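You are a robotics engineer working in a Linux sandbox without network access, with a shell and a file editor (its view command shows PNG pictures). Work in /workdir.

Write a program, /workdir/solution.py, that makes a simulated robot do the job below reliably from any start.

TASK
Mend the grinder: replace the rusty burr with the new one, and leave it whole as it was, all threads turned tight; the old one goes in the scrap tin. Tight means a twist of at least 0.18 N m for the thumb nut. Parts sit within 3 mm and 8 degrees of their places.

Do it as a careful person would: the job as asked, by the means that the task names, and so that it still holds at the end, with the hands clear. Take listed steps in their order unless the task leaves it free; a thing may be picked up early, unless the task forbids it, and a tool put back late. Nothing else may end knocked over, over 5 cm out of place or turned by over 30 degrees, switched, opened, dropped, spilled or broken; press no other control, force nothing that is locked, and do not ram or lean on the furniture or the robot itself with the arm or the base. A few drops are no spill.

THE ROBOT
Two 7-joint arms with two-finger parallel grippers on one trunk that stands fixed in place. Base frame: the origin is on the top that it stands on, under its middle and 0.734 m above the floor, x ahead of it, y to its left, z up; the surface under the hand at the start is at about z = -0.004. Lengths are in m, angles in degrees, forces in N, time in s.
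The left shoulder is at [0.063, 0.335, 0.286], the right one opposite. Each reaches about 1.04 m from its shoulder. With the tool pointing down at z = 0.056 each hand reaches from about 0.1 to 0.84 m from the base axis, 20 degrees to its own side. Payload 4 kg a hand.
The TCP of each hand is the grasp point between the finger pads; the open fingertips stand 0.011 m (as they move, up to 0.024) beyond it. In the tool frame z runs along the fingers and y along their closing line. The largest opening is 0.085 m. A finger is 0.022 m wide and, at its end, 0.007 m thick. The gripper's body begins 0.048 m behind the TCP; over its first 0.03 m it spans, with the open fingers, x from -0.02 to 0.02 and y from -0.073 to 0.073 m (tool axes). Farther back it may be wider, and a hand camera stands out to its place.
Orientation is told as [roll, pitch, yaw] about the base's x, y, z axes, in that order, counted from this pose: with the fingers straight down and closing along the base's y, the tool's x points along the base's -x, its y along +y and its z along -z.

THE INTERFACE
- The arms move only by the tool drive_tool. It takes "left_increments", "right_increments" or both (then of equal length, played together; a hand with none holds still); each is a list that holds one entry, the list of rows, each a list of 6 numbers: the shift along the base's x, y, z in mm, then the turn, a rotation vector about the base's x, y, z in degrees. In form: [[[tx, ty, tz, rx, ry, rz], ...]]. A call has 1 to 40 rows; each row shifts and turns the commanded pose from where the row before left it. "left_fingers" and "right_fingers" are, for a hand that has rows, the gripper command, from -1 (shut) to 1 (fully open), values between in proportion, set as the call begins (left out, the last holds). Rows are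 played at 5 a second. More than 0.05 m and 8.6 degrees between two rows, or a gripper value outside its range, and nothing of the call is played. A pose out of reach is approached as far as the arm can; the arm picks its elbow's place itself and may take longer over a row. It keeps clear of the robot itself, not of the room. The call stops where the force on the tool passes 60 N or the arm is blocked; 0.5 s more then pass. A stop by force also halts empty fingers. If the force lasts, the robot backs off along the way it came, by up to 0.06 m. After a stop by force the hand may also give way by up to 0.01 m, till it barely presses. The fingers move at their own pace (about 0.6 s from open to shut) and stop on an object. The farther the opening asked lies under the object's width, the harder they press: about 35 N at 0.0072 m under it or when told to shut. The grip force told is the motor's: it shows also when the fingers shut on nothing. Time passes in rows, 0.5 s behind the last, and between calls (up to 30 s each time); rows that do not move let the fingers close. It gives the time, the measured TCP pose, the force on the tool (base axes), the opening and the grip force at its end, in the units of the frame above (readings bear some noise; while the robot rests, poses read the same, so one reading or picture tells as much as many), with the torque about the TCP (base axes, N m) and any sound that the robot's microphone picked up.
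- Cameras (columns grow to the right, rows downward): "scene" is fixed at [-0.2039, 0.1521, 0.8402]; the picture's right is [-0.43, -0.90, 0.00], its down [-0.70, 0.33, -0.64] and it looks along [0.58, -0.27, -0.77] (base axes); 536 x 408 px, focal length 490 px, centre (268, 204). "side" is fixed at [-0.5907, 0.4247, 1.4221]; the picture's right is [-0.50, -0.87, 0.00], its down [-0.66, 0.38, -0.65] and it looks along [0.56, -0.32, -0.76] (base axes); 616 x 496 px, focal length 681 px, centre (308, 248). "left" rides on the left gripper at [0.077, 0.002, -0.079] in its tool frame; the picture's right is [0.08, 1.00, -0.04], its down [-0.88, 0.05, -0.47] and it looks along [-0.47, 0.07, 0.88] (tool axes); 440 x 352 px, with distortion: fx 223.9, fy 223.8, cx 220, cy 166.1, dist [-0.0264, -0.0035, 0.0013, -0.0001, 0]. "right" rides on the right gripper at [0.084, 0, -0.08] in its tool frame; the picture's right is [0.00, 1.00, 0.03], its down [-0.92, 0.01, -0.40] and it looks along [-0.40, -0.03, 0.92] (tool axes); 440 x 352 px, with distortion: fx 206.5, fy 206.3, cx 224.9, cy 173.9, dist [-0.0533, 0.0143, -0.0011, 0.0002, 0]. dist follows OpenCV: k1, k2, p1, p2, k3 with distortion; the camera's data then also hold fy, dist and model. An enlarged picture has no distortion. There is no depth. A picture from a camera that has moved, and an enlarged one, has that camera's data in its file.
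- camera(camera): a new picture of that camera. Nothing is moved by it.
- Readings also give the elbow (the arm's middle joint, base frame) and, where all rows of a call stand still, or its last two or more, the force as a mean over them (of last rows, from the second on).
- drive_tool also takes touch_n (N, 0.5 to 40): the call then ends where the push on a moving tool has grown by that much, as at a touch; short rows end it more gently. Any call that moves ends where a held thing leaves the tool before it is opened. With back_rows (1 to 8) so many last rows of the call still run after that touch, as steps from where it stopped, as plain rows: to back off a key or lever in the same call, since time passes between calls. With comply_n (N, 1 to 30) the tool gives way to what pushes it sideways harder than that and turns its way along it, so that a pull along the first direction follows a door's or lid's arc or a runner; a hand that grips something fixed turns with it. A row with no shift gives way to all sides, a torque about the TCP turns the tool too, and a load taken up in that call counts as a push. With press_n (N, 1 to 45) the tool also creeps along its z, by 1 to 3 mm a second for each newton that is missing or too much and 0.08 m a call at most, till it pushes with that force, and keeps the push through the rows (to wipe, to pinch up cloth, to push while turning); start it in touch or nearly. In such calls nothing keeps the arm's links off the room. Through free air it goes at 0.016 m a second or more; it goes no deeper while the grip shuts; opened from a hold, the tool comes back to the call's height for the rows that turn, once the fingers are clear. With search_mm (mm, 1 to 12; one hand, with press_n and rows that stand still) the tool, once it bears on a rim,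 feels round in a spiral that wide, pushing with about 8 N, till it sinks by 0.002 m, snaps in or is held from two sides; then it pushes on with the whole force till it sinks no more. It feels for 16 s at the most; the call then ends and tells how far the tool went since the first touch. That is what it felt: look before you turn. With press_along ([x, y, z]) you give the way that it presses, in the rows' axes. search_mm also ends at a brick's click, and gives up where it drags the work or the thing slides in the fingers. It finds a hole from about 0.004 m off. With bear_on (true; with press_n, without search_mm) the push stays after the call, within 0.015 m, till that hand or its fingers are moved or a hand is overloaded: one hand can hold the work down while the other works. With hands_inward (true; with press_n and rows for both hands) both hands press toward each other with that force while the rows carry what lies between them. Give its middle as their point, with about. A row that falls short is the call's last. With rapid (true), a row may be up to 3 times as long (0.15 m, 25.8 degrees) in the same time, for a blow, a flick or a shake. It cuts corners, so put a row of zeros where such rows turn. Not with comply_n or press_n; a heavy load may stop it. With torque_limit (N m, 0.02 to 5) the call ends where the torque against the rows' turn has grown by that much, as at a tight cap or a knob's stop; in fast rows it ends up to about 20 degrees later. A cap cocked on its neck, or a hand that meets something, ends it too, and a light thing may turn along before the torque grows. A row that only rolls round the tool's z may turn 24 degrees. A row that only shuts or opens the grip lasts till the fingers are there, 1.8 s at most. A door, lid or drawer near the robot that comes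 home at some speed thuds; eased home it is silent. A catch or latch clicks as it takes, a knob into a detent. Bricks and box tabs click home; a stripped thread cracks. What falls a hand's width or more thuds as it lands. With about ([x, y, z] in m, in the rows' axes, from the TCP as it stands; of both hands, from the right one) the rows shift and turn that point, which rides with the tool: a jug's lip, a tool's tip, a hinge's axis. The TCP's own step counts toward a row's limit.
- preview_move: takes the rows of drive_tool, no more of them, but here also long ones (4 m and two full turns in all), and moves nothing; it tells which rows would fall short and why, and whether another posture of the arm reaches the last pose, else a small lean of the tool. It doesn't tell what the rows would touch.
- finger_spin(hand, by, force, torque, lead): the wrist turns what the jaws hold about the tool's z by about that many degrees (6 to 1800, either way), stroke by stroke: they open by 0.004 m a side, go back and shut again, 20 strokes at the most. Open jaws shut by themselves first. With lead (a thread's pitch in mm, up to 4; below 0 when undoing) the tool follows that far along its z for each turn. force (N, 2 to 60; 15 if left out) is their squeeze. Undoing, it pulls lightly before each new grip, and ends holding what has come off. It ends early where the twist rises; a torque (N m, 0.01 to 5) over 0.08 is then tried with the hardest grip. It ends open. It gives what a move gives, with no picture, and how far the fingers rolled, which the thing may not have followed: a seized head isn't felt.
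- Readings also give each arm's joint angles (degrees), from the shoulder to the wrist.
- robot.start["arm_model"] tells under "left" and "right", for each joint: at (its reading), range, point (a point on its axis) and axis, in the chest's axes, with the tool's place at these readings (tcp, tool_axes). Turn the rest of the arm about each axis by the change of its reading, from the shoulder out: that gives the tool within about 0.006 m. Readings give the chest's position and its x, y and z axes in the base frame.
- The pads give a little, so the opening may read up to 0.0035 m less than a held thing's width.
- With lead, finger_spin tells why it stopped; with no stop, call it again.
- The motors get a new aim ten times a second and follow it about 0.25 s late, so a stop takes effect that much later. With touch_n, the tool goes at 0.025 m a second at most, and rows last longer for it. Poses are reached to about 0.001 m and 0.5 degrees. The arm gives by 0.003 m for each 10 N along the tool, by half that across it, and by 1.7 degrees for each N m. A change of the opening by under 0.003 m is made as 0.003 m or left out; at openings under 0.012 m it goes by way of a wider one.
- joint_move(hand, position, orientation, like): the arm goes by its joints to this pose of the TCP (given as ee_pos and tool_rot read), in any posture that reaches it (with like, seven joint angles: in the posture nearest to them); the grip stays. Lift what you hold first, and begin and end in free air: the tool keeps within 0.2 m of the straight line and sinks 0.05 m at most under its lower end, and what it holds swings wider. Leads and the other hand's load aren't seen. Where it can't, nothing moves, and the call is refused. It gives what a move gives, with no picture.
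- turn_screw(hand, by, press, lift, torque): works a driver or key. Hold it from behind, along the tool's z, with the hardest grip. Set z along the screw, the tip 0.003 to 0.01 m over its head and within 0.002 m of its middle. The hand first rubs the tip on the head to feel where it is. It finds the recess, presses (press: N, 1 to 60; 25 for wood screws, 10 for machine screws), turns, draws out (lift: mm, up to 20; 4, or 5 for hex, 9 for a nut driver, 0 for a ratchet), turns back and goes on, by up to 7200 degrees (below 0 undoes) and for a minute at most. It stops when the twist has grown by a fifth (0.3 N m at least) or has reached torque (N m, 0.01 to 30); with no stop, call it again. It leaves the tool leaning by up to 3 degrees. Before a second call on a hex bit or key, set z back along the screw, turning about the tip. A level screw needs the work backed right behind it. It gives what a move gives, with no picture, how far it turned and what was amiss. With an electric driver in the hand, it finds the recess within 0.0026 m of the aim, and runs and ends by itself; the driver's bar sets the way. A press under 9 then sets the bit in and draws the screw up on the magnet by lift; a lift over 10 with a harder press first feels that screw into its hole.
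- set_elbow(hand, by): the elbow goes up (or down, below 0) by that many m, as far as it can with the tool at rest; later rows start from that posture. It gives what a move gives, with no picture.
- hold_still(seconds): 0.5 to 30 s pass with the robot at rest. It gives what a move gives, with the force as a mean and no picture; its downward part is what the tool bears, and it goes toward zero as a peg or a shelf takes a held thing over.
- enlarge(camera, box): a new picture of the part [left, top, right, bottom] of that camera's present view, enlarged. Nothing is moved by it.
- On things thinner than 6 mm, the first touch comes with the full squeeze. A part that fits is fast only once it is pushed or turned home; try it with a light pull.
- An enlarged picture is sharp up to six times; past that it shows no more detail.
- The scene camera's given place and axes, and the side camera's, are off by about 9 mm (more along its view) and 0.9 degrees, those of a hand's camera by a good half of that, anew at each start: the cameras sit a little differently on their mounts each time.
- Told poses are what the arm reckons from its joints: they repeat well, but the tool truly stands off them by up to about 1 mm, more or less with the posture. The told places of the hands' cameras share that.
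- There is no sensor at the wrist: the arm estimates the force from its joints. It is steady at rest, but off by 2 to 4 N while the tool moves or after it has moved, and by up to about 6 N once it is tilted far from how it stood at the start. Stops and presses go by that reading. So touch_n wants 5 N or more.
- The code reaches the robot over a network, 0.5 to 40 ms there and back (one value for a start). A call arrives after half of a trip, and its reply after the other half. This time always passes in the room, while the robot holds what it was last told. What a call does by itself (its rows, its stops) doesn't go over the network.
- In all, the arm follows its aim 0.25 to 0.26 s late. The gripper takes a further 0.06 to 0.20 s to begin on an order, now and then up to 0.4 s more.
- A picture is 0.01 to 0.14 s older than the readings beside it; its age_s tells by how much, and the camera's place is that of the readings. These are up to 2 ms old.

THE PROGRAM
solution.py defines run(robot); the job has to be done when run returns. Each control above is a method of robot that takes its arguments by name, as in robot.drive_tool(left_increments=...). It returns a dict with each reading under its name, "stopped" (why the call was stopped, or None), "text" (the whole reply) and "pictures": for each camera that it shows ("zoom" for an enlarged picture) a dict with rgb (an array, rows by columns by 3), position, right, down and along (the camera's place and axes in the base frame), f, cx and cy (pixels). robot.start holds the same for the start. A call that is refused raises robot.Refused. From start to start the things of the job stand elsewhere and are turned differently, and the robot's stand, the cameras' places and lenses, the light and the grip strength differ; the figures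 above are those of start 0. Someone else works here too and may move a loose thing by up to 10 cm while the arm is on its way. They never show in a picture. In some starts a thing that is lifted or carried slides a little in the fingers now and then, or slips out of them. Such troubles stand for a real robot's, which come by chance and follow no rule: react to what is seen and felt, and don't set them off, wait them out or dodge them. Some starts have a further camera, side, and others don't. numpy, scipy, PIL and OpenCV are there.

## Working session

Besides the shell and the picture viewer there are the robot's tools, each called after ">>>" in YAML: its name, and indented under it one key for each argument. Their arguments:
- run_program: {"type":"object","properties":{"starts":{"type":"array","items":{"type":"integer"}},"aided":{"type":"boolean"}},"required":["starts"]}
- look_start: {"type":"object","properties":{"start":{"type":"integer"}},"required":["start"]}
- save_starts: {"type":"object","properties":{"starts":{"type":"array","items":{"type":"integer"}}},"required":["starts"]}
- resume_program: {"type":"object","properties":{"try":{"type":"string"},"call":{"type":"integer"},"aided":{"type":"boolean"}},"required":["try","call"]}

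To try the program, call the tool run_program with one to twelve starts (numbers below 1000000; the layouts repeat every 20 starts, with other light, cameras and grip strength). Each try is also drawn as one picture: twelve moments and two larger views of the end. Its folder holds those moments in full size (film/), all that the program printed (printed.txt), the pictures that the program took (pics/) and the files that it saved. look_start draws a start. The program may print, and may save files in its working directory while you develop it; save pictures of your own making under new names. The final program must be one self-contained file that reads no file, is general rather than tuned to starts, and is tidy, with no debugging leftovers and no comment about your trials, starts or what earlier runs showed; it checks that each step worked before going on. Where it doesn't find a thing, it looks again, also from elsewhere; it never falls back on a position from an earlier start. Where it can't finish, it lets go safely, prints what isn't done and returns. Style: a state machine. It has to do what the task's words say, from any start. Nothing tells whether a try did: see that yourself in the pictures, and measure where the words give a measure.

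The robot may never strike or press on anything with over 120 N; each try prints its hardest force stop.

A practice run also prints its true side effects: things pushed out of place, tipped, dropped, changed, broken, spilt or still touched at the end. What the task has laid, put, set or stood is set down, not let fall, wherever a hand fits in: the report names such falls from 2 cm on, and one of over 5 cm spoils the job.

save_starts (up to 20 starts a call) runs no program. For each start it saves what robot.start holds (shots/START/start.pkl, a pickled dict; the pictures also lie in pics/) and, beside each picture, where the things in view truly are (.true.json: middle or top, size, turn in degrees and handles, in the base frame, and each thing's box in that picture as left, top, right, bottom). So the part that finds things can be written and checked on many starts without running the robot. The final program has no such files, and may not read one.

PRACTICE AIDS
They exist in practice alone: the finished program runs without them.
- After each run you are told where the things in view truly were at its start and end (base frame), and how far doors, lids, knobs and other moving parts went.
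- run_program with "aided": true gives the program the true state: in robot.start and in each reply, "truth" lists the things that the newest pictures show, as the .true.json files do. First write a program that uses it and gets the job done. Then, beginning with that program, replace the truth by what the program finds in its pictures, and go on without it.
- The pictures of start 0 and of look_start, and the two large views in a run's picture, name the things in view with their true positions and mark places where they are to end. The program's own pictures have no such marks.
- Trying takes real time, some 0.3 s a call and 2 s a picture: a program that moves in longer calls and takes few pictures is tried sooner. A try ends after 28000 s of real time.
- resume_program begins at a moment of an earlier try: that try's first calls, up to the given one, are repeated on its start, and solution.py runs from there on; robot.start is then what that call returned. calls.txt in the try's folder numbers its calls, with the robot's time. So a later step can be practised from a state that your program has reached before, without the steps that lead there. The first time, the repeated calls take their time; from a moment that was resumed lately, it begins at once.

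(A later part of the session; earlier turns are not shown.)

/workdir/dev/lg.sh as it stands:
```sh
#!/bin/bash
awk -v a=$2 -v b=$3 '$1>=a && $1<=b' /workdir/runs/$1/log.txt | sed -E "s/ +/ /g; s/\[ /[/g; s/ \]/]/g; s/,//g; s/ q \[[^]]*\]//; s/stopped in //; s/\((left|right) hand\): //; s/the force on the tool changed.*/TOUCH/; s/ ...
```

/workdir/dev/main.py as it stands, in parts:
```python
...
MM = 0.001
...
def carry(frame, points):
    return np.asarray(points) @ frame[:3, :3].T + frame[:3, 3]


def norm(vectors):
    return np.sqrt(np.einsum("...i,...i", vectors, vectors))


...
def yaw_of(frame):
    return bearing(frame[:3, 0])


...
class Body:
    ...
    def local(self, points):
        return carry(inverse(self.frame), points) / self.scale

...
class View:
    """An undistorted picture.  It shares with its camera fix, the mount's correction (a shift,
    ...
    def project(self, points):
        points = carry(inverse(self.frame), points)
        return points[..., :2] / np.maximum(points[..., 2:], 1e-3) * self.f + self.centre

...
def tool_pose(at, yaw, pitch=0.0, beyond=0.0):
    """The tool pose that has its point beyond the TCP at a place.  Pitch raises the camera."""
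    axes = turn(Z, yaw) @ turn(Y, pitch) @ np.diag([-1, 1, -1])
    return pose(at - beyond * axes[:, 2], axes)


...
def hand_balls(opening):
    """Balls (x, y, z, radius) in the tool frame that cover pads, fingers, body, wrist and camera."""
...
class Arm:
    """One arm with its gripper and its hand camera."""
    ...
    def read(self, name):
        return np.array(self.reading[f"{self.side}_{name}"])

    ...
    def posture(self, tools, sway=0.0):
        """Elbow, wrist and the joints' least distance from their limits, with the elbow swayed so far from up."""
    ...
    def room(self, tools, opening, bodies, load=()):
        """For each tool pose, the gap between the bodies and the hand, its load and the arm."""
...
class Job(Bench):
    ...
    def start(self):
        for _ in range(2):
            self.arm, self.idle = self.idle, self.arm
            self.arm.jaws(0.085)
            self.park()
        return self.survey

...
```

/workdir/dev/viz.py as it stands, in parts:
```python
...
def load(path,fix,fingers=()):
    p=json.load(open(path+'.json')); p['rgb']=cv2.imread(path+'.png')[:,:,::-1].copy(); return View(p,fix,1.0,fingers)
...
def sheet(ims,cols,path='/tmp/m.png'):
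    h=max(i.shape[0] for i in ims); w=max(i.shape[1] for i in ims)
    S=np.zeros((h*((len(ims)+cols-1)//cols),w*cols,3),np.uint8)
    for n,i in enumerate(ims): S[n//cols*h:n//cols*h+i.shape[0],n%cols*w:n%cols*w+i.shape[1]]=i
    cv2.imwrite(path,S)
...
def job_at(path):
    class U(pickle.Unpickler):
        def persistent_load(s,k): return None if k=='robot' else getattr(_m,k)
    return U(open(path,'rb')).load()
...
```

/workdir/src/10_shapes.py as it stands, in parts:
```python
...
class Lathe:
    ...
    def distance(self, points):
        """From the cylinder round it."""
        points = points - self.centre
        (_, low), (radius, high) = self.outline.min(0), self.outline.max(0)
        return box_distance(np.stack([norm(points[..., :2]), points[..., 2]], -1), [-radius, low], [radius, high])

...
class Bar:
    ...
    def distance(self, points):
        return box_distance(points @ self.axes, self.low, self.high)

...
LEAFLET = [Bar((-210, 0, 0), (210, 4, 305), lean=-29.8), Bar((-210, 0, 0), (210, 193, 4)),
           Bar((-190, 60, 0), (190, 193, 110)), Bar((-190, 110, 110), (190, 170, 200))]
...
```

View /tmp/m.png

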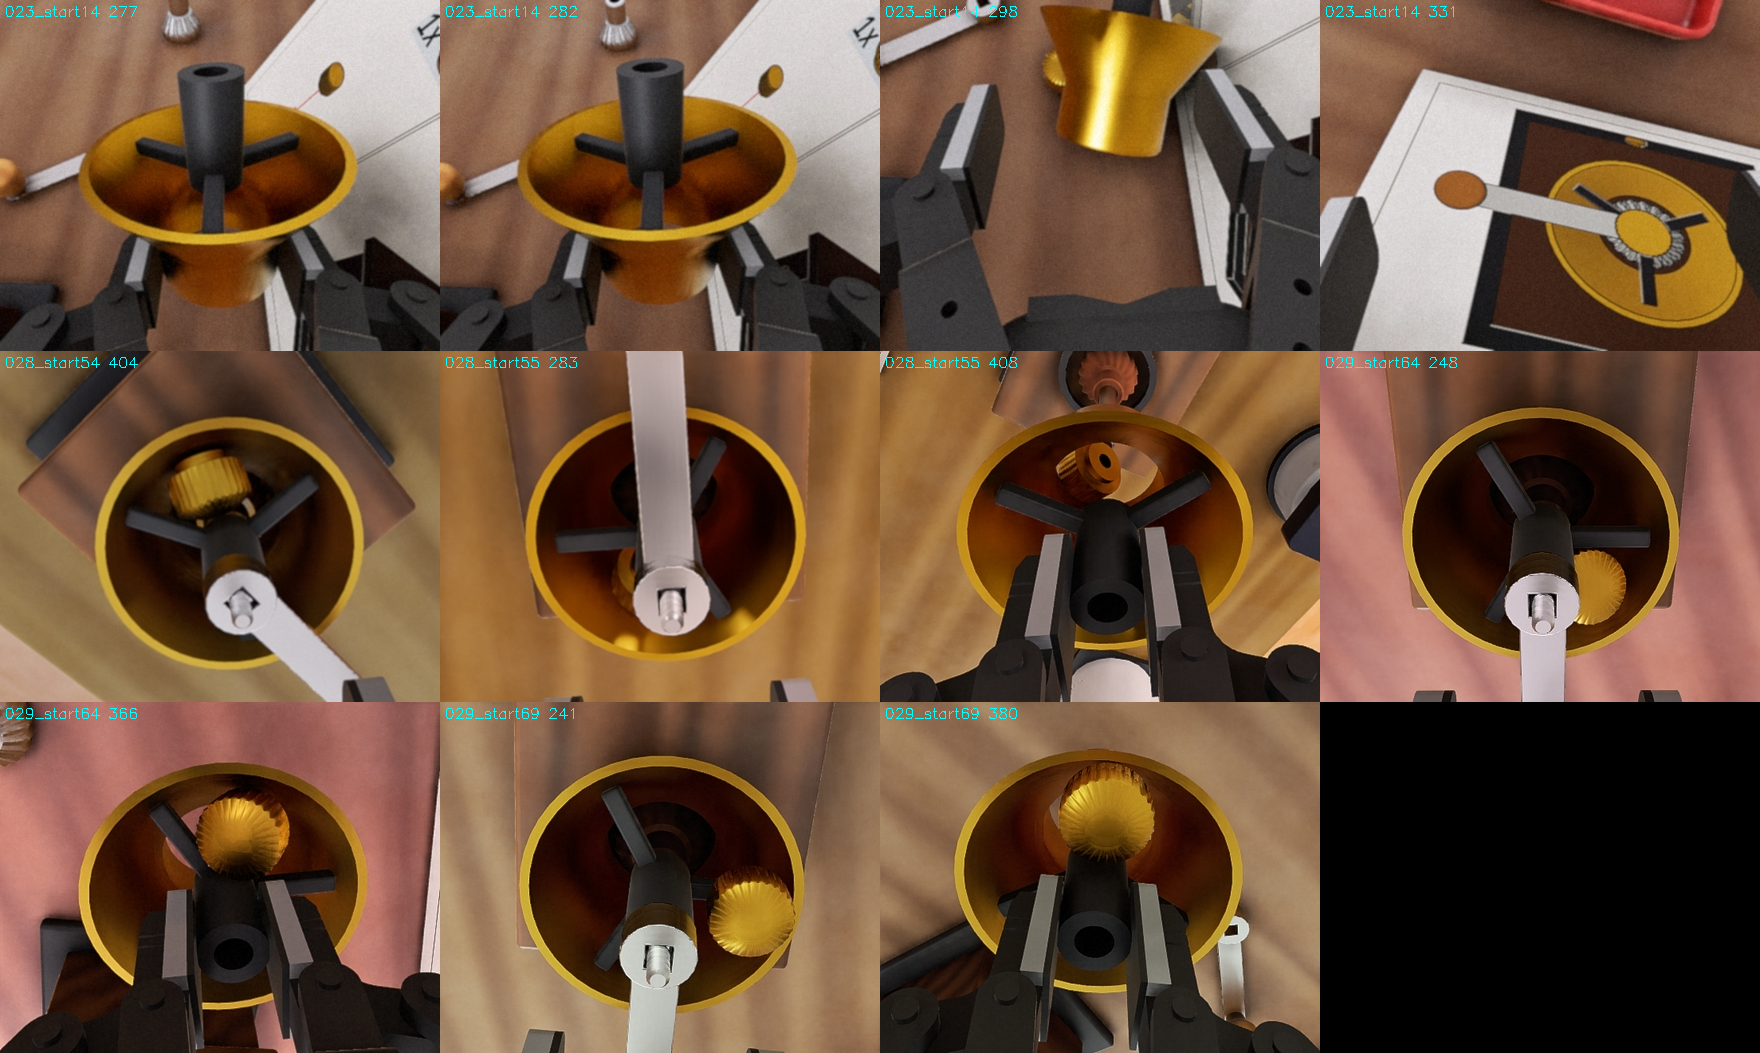

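```bash
cd /workdir/dev; bash lg.sh 029_start66 314 332 170 | grep -v "fit recog\|fit tip"; echo; bash lg.sh 029_start67 408 422 170| grep -v "fit recog\|fit tip"; bash lg.sh 029_start67 552 568 170| grep -v "fit recog\|fit tip"; echo;  bash lg.sh 029_start77 138 146 200| grep -v "fit recog\|fit tip"; echo; bash lg.sh 029_start68 212 220 170| grep -v "fit recog\|fit tip"
```

```text
314 612  r 7 [-9.2 155.9 113.] [-0.1 20.1 -4.9] F [0.2 0.7 1.3] Mz 0.2 w 85.3 0.1 
315 612 STATE approach hopper right cpu 103
316 638  r 1 {f: 0.82} [-9.2 156. 113.1] [-0.1 20.1 -4.9] F [0.2 0.6 1.3] Mz 0.2 w 77.2 0.1 
317 640  r 7 [-7.1 131.2 107.7] [0.2 35.0 20.3] F [0.9 2.1 1.8] Mz 0.36 w 77.2 0.0 
318 644  r 7 [-5.9 106.6 71.4] [0.0 50.1 45.1] F [1.5 2.2 1.3] Mz 0.25 w 77.2 0.0 
319 644 fit sight brass hopper 0.85 [-14.2 97.8 -6.3] yaw -111.6 tilt 0.0 ERR [-0.2 -0.2 0.5] yaw -1 tilt(true) 0
319 644 STATE grip hopper right cpu 104
320 646  r 3 [-5.2 105.7 71.8] [0.0 50.1 44.1] F [0.8 2.5 1.4] Mz 0.25 w 77.2 0.0 
321 647  r 4 {touch_n: 9} [-5.7 105.9 66.5] [0.1 50.2 44.2] F [0.9 1.7 3.6] Mz 0.17 w 77.2 0.0 ["row 1 TOUCH
321 647 TROUBLE grip Trouble(the fingers met something on their way to the hopper) [(grip 1590)]
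321 647 STATE recover hopper right cpu 104
322 648  r 2 [-5.7 105.9 66.5] [0.1 50.1 44.2] F [0.7 1.9 3.5] Mz 0.17 w 77.2 0.3 
323 649  r 1 {f: 0.82} [-5.7 105.9 66.5] [0.1 50.1 44.1] F [0.7 1.9 3.4] Mz 0.16 w 77.2 0.2 
324 651  r 9 [-5.8 106.5 186.4] [0.0 50.1 44.1] F [1.1 1.5 1.5] Mz 0.15 w 77.2 0.0 
324 651 STATE approach hopper right cpu 104
325 652  r 1 {f: 0.81} [-5.7 106.5 186.3] [0.0 50.1 44.1] F [1.0 1.5 1.5] Mz 0.14 w 77.2 0.0 
326 656 . set_e r 0 {by: 0.2} [-5.7 105.9 186.1] [0.0 50.1 44.1] F [0.6 1.1 2.4] Mz 0.21 w 77.2 0.1 [right hand out of reach approached as far as the arm can: row 1]
327 657  r 6 [-3.2 103.3 117.8] [0.1 50.0 26.8] F [-0.2 -0.2 0.8] Mz 0.34 w 77.2 0.0 
328 659  r 5 [-2.6 101.5 71.8] [-0.1 50.1 15.2] F [1.8 0.5 0.8] Mz 0.3 w 77.2 0.0 
329 659 fit sight brass hopper 0.77 [-14.5 97.3 -6.] yaw -110.6 tilt 0.0 ERR [-0.5 -0.7 0.8] yaw 0 tilt(true) 0
329 659 STATE grip hopper right cpu 106
330 661  r 3 [-1.9 101.1 71.9] [0.0 50.1 15.7] F [1.7 0.7 0.4] Mz 0.31 w 77.2 0.1 
331 662  r 4 {touch_n: 9} [-2.3 101. 66.5] [0.0 50.1 15.7] F [2.3 1.3 2.8] Mz 0.44 w 77.2 0.6 ["right hand out of reach approached as far as the arm can: row 1 (row 1: th
331 662 TROUBLE grip Trouble(the fingers met something on their way to the hopper) [(grip 1590)]
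331 662 STATE recover hopper right cpu 106
332 663  r 2 [-2.3 101.1 66.5] [0.0 50.0 15.7] F [2.2 1.5 2.1] Mz 0.42 w 77.2 0.5 

408 791 STATE approach thumb nut right cpu 141
409 808  r 1 {f: -0.22} [357. 207.2 56.9] [0.2 20.1 -118.9] F [1.1 0.3 -1.2] Mz 0.4 w 33.3 0.0 
410 811  r 16 [355.6 207.5 75.9] [0.1 0.2 157.9] F [1.3 1.1 -0.3] Mz 0.24 w 33.3 0.1 
411 811 fit sight thumb nut 0.83 [360.9 216.3 2.6] yaw -23.3 tilt 89.7 ERR [0.1 0.6 -1.3] yaw 180 tilt(true) 90 nutyaw 157.0
411 811 STATE grip thumb nut right cpu 151
412 813  r 3 [356.4 207.7 77.2] [-1.1 -0.1 156.6] F [0.1 1.1 -3.0] Mz 0.09 w 33.3 0.0 
413 815  r 4 {touch_n: 9} [356.7 207.7 40.6] [-1.1 -0.1 156.6] F [0.0 2.1 0.5] Mz 0.03 w 33.3 0.2 ["row 2 TOUCH
413 815 TROUBLE grip Trouble(the fingers met something on their way to the thumb nut) [(grip 1590)]
413 815 STATE recover thumb nut right cpu 151
414 816  r 2 [356.6 207.6 40.6] [-1.1 -0.1 156.6] F [0.0 1.7 0.0] Mz 0.03 w 33.3 0.9 
415 817  r 1 {f: -0.22} [356.6 207.6 40.6] [-1.1 -0.1 156.6] F [0.0 1.6 0.0] Mz 0.04 w 33.3 0.2 
416 819  r 9 [357.1 207.3 160.] [-1.1 -0.1 156.6] F [-1.5 0.8 -1.2] Mz 0.06 w 33.3 0.0 
416 819 STATE approach thumb nut right cpu 151
417 830  r 1 {f: -0.21} [357.1 207.3 159.8] [-1.1 -0.1 156.6] F [-1.5 0.6 -1.2] Mz 0.05 w 33.3 0.2 
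418 837  r 30 [356.5 207.7 74.7] [-0.3 -0.1 -23.6] F [0.7 0.3 -0.2] Mz 0.16 w 33.3 0.0 
419 837 fit sight thumb nut 0.62 [361.1 215.4 3.] yaw -23.9 tilt 90.2 ERR [0.3 -0.3 -1.] yaw 179 tilt(true) 90 nutyaw 157.0
419 837 STATE grip thumb nut right cpu 161
420 838  r 3 [357.3 206.2 74.2] [0.4 -0.5 -24.1] F [-0.7 0.2 0.1] Mz 0.24 w 33.3 0.1 
421 841  r 4 {touch_n: 9} [357.2 207.9 40.8] [1.0 -0.4 -24.0] F [-0.7 0.0 3.2] Mz 0.17 w 33.3 0.1 ["row 2 TOUCH
421 841 TROUBLE grip Trouble(the fingers met something on their way to the thumb nut) [(grip 1590)]
421 841 STATE recover thumb nut right cpu 161
422 842  r 2 [357. 207.1 40.6] [1.0 -0.4 -24.0] F [1.2 1.3 3.6] Mz 0.27 w 33.6 0.4 
552 1023  r 7 [350.9 210.4 73.7] [0.2 24.9 157.3] F [1.7 1.9 1.2] Mz 0.17 w 33.3 0.0 
553 1023 fit sight thumb nut 0.76 [361.5 215.9 4.2] yaw -23.7 tilt 90.0 ERR [0.7 0.2 0.1] yaw 179 tilt(true) 90 nutyaw 157.0
553 1023 STATE grip thumb nut right cpu 197
554 1024  r 3 [351.2 209.6 74.1] [-0.5 24.7 156.0] F [1.3 0.9 0.8] Mz 0.07 w 33.3 0.0 
555 1027  r 4 {touch_n: 9} [351.3 210.6 32.3] [-0.5 24.7 156.0] F [-0.5 -0.3 0.3] Mz 0.28 w 33.3 0.2 ["row 2 TOUCH
555 1027 TROUBLE grip Trouble(the fingers met something on their way to the thumb nut) [(grip 1590)]
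555 1027 STATE recover thumb nut right cpu 197
556 1028  r 2 [351.5 210.1 33.7] [-0.6 24.7 156.0] F [0.8 1.2 -0.7] Mz 0.32 w 33.3 0.0 
557 1029  r 1 {f: -0.22} [351.4 210.1 33.5] [-0.5 24.7 156.0] F [0.8 1.2 -0.7] Mz 0.31 w 33.3 0.0 
558 1031  r 9 [351.1 209.7 152.8] [-0.6 24.7 156.0] F [-0.3 0.6 -1.1] Mz 0.2 w 33.3 0.1 
558 1031 STATE approach thumb nut right cpu 197
559 1041  r 1 {f: -0.21} [351. 209.8 152.6] [-0.5 24.7 156.0] F [-0.4 0.5 -1.3] Mz 0.2 w 33.3 0.1 
560 1048  r 30 [350.7 210.1 74.8] [-0.3 -25.1 -23.7] F [0.1 0.3 0.9] Mz 0.2 w 33.3 0.1 
561 1048 fit sight thumb nut 0.73 [359.7 213. 4.6] yaw -15.3 tilt 90.7 ERR [-0.8 -0.2 0.5] yaw 180 tilt(true) 90 nutyaw 165.0
561 1048 STATE grip thumb nut right cpu 206
562 1049  r 4 [350.7 205.4 76.3] [0.9 -25.5 -15.7] F [0.0 1.8 -0.1] Mz 0.16 w 33.3 0.1 
563 1052  r 4 {touch_n: 9} [350.3 205.4 20.7] [1.0 -25.6 -15.7] F [0.9 -0.5 4.5] Mz 0.19 w 33.3 0.0 
564 1054  r 1 {f: -1.0} [350.4 206.4 21.8] [1.1 -25.6 -15.9] F [-0.3 1.1 5.8] Mz 0.12 w 2.9 39.6 
564 1054 STATE lift thumb nut right cpu 206
565 1056  r 5 {touch_n: 10} [350.3 205.4 57.5] [0.8 -25.5 -15.7] F [-0.5 1.4 -3.6] Mz 0.16 w 2.9 39.2 
565 1056 STATE set_down thumb nut right cpu 206
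566 1062  r 8 [346. 186.9 59.5] [0.9 -25.2 -49.4] F [1.1 1.8 -2.6] Mz 0.28 w 2.9 38.9 
567 1064  r 8 [342.5 165.3 61.6] [0.7 -25.4 -90.7] F [-0.2 -0.5 -1.4] Mz 0.2 w 2.9 38.7 
568 1066  r 8 [336.8 144.1 64.4] [0.2 -25.0 -131.4] F [0.7 -1.1 -2.5] Mz 0.16 w 2.9 38.4 

138 253 STATE approach thumb nut right cpu 26
139 264  r 1 {f: -0.05} [244.6 324.8 40.9] [-0.2 20.0 -54.9] F [2.0 0.6 0.2] Mz -0.01 w 40.0 0.0 
140 269  r 24 [184. 318.9 76.9] [0.2 -27.8 171.9] F [3.7 0.2 -0.8] Mz 0.21 w 40.0 0.1 
141 269 fit sight thumb nut 0.95 [174.3 319.2 14.7] yaw 3.0 tilt 179.9 ERR [0.2 -0.8 -0.9] yaw 156 tilt(true) 180 nutyaw -153.0
141 269 STATE grip thumb nut right cpu 31
142 271  r 3 [184.4 318.2 77.] [-1.1 -26.9 175.2] F [3.1 -0.7 -1.4] Mz 0.15 w 40.0 0.0 
143 274  r 4 {touch_n: 9} [183.9 318.1 21.7] [-1.0 -26.9 175.2] F [3.8 -0.3 -1.2] Mz 0.23 w 40.0 0.0 
144 275  r 1 {f: -1.0} [184.5 318.3 23.] [-1.0 -26.9 175.2] F [4.4 -0.5 1.5] Mz 0.3 w 25.5 33.5 
144 275 STATE lift thumb nut right cpu 31
145 277  r 5 {touch_n: 10} [184. 318.3 58.8] [-1.1 -26.9 175.2] F [1.4 1.3 -0.8] Mz 0.29 w 25.5 33.7 
145 277 STATE set_down thumb nut right cpu 31
145 277 TROUBLE set_down NoWay(there is no clear way for the hand) [(set_down 1651) (_travel2 1915) (travel 1120) (travel 866) (route 802)]
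145 277 STATE recover thumb nut right cpu 35
146 283  r 2 [183.6 318.2 59.8] [-1.0 -26.9 175.2] F [1.1 1.4 -0.8] Mz 0.3 w 25.5 34.5 
146 283 STATE lift thumb nut right cpu 36

212 428 . set_e l 0 {by: 0.2} [174.1 -124.3 71.3] [0.2 3.6 168.4] F [0.5 0.3 -1.1] Mz -0.24 w 34.8 0.2 [left hand out of reach approached as far as the arm can: row 1]
213 430  l 8 [179.8 -124.4 74.] [-0.2 -0.5 -150.3] F [-1.6 -0.2 -0.9] Mz -0.33 w 34.8 0.1 
214 432  l 7 [185.6 -124.6 77.1] [0.1 -4.4 -116.2] F [-0.3 -0.4 -0.9] Mz -0.28 w 34.8 0.1 
215 434  l 7 [190. -124.6 79.6] [-0.3 -7.0 -89.0] F [0.0 -1.6 -1.3] Mz -0.24 w 34.8 0.1 
216 434 fit sight grinder crank 0.82 [190.1 -136.2 5.5] yaw -179.5 tilt 78.1 ERR [0.1 1.4 -1.] yaw -0 tilt(true) 74
216 434 STATE grip crank left cpu 74
217 435  l 3 [189.1 -125.3 79.4] [3.1 -1.9 -90.1] F [-0.3 -1.5 0.0] Mz -0.42 w 34.8 0.0 
218 438  l 4 {touch_n: 9} [188.4 -128.2 34.9] [3.3 -2.8 -90.2] F [-0.6 0.1 -0.9] Mz -0.15 w 34.8 0.3 ["row 3 TOUCH
218 438 TROUBLE grip Trouble(the fingers met something on their way to the crank) [(grip 1590)]
218 438 STATE recover crank left cpu 74
219 439  l 2 [188.4 -128.2 35.3] [3.3 -2.8 -90.2] F [-0.6 0.1 -0.9] Mz -0.14 w 34.8 0.0 
220 440  l 1 {f: -0.18} [188.5 -128.2 35.3] [3.3 -2.8 -90.2] F [-0.6 0.1 -0.9] Mz -0.16 w 34.8 0.1 
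```

```bash
cd /workdir/dev; cat moved.py; python moved.py 029 | cut -c1-200; for a in "71 695 707" "76 314 318"; do set -- $a; awk -v a=$2 -v b=$3 '$1>=a && $1<=b' ../runs/029_start$1/log.txt | grep -v "fit " | sed -E "s/ +/ /g" | cut -c1-190; echo; done
```

```text
import pickle,glob,sys,numpy as np
np.set_printoptions(precision=0,suppress=True)
for d in sorted(glob.glob('/workdir/runs/%s_start*'%sys.argv[1])):
    last={}
    for f in sorted(glob.glob(d+'/fits/*.pkl')):
        T=pickle.load(open(f,'rb'))['truth']
        for k in ('grinder base','scrap tin','grinder leaflet'):
            t=T.get(k)
            if not t: continue
            c=np.array(t['centre'])*1000
            if k in last and np.linalg.norm(c-last[k][0])>2: print(d[-7:],k,last[k][1],'->',t['n'],last[k][0],c)
            last[k]=(c,t['n'])
start67 scrap tin 394 -> 405 [380. 268.   4.] [380. 271.   4.]
start67 scrap tin 553 -> 561 [380. 271.   4.] [380. 267.   4.]
start67 scrap tin 561 -> 570 [380. 267.   4.] [330.  73.  48.]
start67 scrap tin 570 -> 575 [330.  73.  48.] [330.  74.   4.]
start67 grinder leaflet 570 -> 575 [196.  -3. 124.] [194.  -4. 124.]
start68 grinder base 408 -> 424 [ 350. -222.   89.] [ 348. -223.   89.]
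start70 scrap tin 288 -> 299 [315. 108.   5.] [309. 150.   5.]
start71 grinder leaflet 67 -> 994 [485.  -1. 130.] [492.  -2. 130.]
start71 grinder leaflet 994 -> 118 [492.  -2. 130.] [485.  -1. 130.]
start71 grinder leaflet 695 -> 707 [485.  -1. 130.] [492.  -2. 130.]
start72 grinder leaflet 156 -> 166 [489. -87. 131.] [504. -80. 131.]
start76 grinder leaflet 67 -> 994 [487.  24. 127.] [498.  22. 127.]
start76 grinder leaflet 1042 -> 129 [498.  22. 127.] [487.  24. 127.]
start76 grinder leaflet 314 -> 318 [487.  24. 127.] [495.  16. 127.]
start76 grinder leaflet 751 -> 757 [495.  16. 127.] [498.  17. 127.]
start76 grinder leaflet 757 -> 765 [498.  17. 127.] [498.  22. 127.]
695 1667 . drive r 6 [228. -67.2 427.8] [0.1, 0.2, -151.8] F [1.6, -0.5, 1.0] Mz 0.01 w 85.1 0.1 q [ 46 0 -10 84 0 95 -29] 
696 1669 . drive r 6 [179.9 -59.8 430. ] [0.1, 0.1, -145.2] F [1.7, -0.7, 1.3] Mz -0.09 w 85.1 0.1 q [ 50 -2 -14 85 0 96 -30] 
702 1683 . drive r 1 {'right_fingers': 1.0} [179.9 -59.8 429.9] [0.1, 0.1, -145.2] F [1.6, -0.7, 1.2] Mz -0.1 w 85.1 0.0 q [ 50 -2 -14 85 0 96 -30] 
703 1685 . drive r 7 [217.9 -65. 350. ] [0.0, 4.4, -118.2] F [0.1, 0.3, 0.2] Mz -0.01 w 85.1 0.0 q [ 47 -3 -10 101 0 77 4] 
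704 1687 . drive r 7 [264.9 -79.2 250.7] [0.0, 10.0, -84.6] F [0.8, -0.4, 1.5] Mz 0.1 w 85.1 0.1 q [ 40 1 -2 117 -9 55 57] 
705 1689 . drive r 7 [ 312. -100.9 150.9] [-0.2, 15.8, -51.2] F [0.7, 0.3, -0.3] Mz 0.18 w 85.1 0.0 q [ 21 19 -8 118 -17 46 112] 
706 1691 . drive r 7 [ 347.9 -125.1 71.7] [-0.1, 19.8, -24.6] F [0.0, 0.2, 1.7] Mz 0.19 w 85.1 0.0 q [ 13 36 -13 111 -9 46 137] 

315 756 . drive r 1 {'right_fingers': 1.0} [293.5 90.2 64.8] [0.0, 19.9, -44.0] F [1.0, -0.1, -1.9] Mz 0.1 w 85.2 0.0 q [ 31 44 -26 101 -2 36 87] 
316 758 . drive r 7 [339.6 -9. 65. ] [0.1, 19.9, -33.7] F [0.1, 0.4, -1.6] Mz 0.01 w 85.2 0.1 q [ 15 44 -30 104 2 42 104] 
317 760 . drive r 7 [ 356.3 -106.5 64.1] [-0.2, 19.8, -23.1] F [-0.8, 0.8, 0.9] Mz -0.04 w 85.2 0.0 q [ 3 43 -32 107 7 46 120] 
```

```bash
cd /workdir/dev; cat > lf.py <<'E'
from viz import *
import re
for run,n,pos,rot in (('029_start71',706,[347.9,-125.1,71.7],[-0.1,19.8,-24.6]),('029_start76',317,[356.3,-106.5,64.1],[-.2,19.8,-23.1])):
    d='/workdir/runs/'+run
    f=[f for f in sorted(glob.glob(d+'/state/*.pkl')) if int(f.split('/')[-1].split('_')[0])<=n][-1]
    j=job_at(f); L=[b for b in j.known if b.shape is LEAFLET][0]
    T=pickle.load(open(sorted(glob.glob(d+'/fits/1[0-9][0-9].pkl'))[0],'rb'))['truth']['grinder leaflet']
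    print(run,f[-20:],L.at,yaw_of(L.frame),T)
    tool=tool_pose(np.array(pos)*MM,rot[2],rot[1]); arm=j.arm if j.arm.side=='right' else j.idle
    print('room',arm.room(tool[None],.085,[L]))
    b=hand_balls(.085); c=carry(tool,b[:,:3]); g=L.distance(c)-b[:,3]; print(np.c_[b,L.local(c),g][np.argsort(g)[:4]]*1000)
    e,w,_=arm.posture(tool[None]); print('wrist',L.local(w)*1000,'elbow',L.local(e)*1000)
E
python lf.py; ls ../runs/029_start76/film | head -20
```

```text
029_start71 state/592_search.pkl [ 0.4   0.03 -0.01] -107.00000000000003 {'name': 'grinder leaflet', 'centre': [0.485, -0.001, 0.13], 'size': [0.42, 0.193, 0.265], 'yaw': -109.0, 'tilt': 0, 'foot_top_z': [-0.002, 0.263], 'n': 118}
room [0.01]
[[   0.      0.   -100.     46.    164.     32.05  170.79   11.07]
 [   0.     58.5   -34.     22.    103.05   17.62  108.69   16.72]
 [   0.     51.25  -64.     26.    111.58   26.74  136.92   16.79]
 [   0.      0.   -140.     46.    165.79   45.48  208.42   18.12]]
wrist [[173.38 102.39 367.9 ]] elbow [[282.26 -28.22 632.41]]
029_start76 state/303_search.pkl [ 0.4   0.04 -0.01] -104.0 {'name': 'grinder leaflet', 'centre': [0.487, 0.024, 0.127], 'size': [0.42, 0.193, 0.265], 'yaw': -106.0, 'tilt': 0, 'foot_top_z': [-0.006, 0.259], 'n': 129}
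room [0.02]
[[   0.      0.   -100.     46.    161.23   22.12  163.19   15.91]
 [   0.     51.25  -64.     26.    108.69   18.18  129.32   20.06]
 [   0.     58.5   -34.     22.     99.93    9.3   101.09   20.17]
 [  -5.     46.     17.      7.5   110.28   -5.09   51.41   22.47]]
wrist [[172.45  92.19 360.3 ]] elbow [[281.7  -43.1  622.29]]
00_0s.png
01_55s.png
02_138s.png
03_220s.png
04_358s.png
05_570s.png
06_890s.png
07_1118s.png
08_1375s.png
09_1714s.png
10_2234s.png
11_2723s.png
```

```bash
cd /workdir/dev; cat > hb.py <<'E'
from viz import *
class R: pass
ims=[]
for s in (0,3,7):
    r=R(); r.start=pickle.load(open('/workdir/shots/%d/start.pkl'%s,'rb'))
    for cam in ('side','scene'):
        if cam not in r.start['pictures']: continue
        v=View(r.start['pictures'][cam],np.zeros(6)); k=1.6
        im=cv2.resize(np.ascontiguousarray(v.rgb[:,:,::-1]),None,fx=k,fy=k,interpolation=cv2.INTER_CUBIC)
        for side in('left','right'):
            a=Arm(r,side); b=hand_balls(a.opening); c=carry(a.tool,b[:,:3])
            w=carry(a.tool,-Z*a.links[2]); c=np.vstack([c,np.linspace(w,a.read('elbow'),7)]); rad=np.r_[b[:,3],[.052]*7]
            for p,q in zip(c,rad):
                u=v.project(p)*k; cv2.circle(im,tuple(u.round().astype(int).tolist()),int(q*v.f*k/norm(p-v.eye)),(0,255,0),1,cv2.LINE_AA)
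        ims.append(im)
print(a.links, r.start['arm_model']['left'])
sheet(ims[:4],2)
E
python hb.py
```

```text
[0.42 0.31 0.31] {'at': [-21.64, 15.06, -54.84, 84.36, 12.27, 86.85, 147.06], 'range': [[-175.0, 175.0], [-126.0, 126.0], [-175.0, 175.0], [2.0, 145.0], [-175.0, 175.0], [-117.0, 117.0], [-175.0, 175.0]], 'point': [[0.06, 0.33, -0.1283], [0.058, 0.335, 0.0], [0.1065, 0.3611, 0.2032], [0.154, 0.376, 0.4077], [0.3253, 0.2576, 0.3978], [0.414, 0.2, 0.3921], [0.4141, 0.1997, 0.2246]], 'axis': [[0.0, 0.0, -1.0], [-0.3688, 0.9295, 0.0], [0.2415, 0.0958, 0.9657], [0.5214, 0.8265, -0.2124], [0.8382, -0.5427, -0.0539], [0.5435, 0.8394, -0.0002], [0.0008, -0.0007, -1.0]], 'slides': [False, False, False, False, False, False, False], 'tcp': [0.4142, 0.1996, 0.0826], 'tool_axes': [[-1.0, -0.0004, -0.0008], [-0.0004, 1.0, -0.0007], [0.0008, -0.0007, -1.0]]}
```

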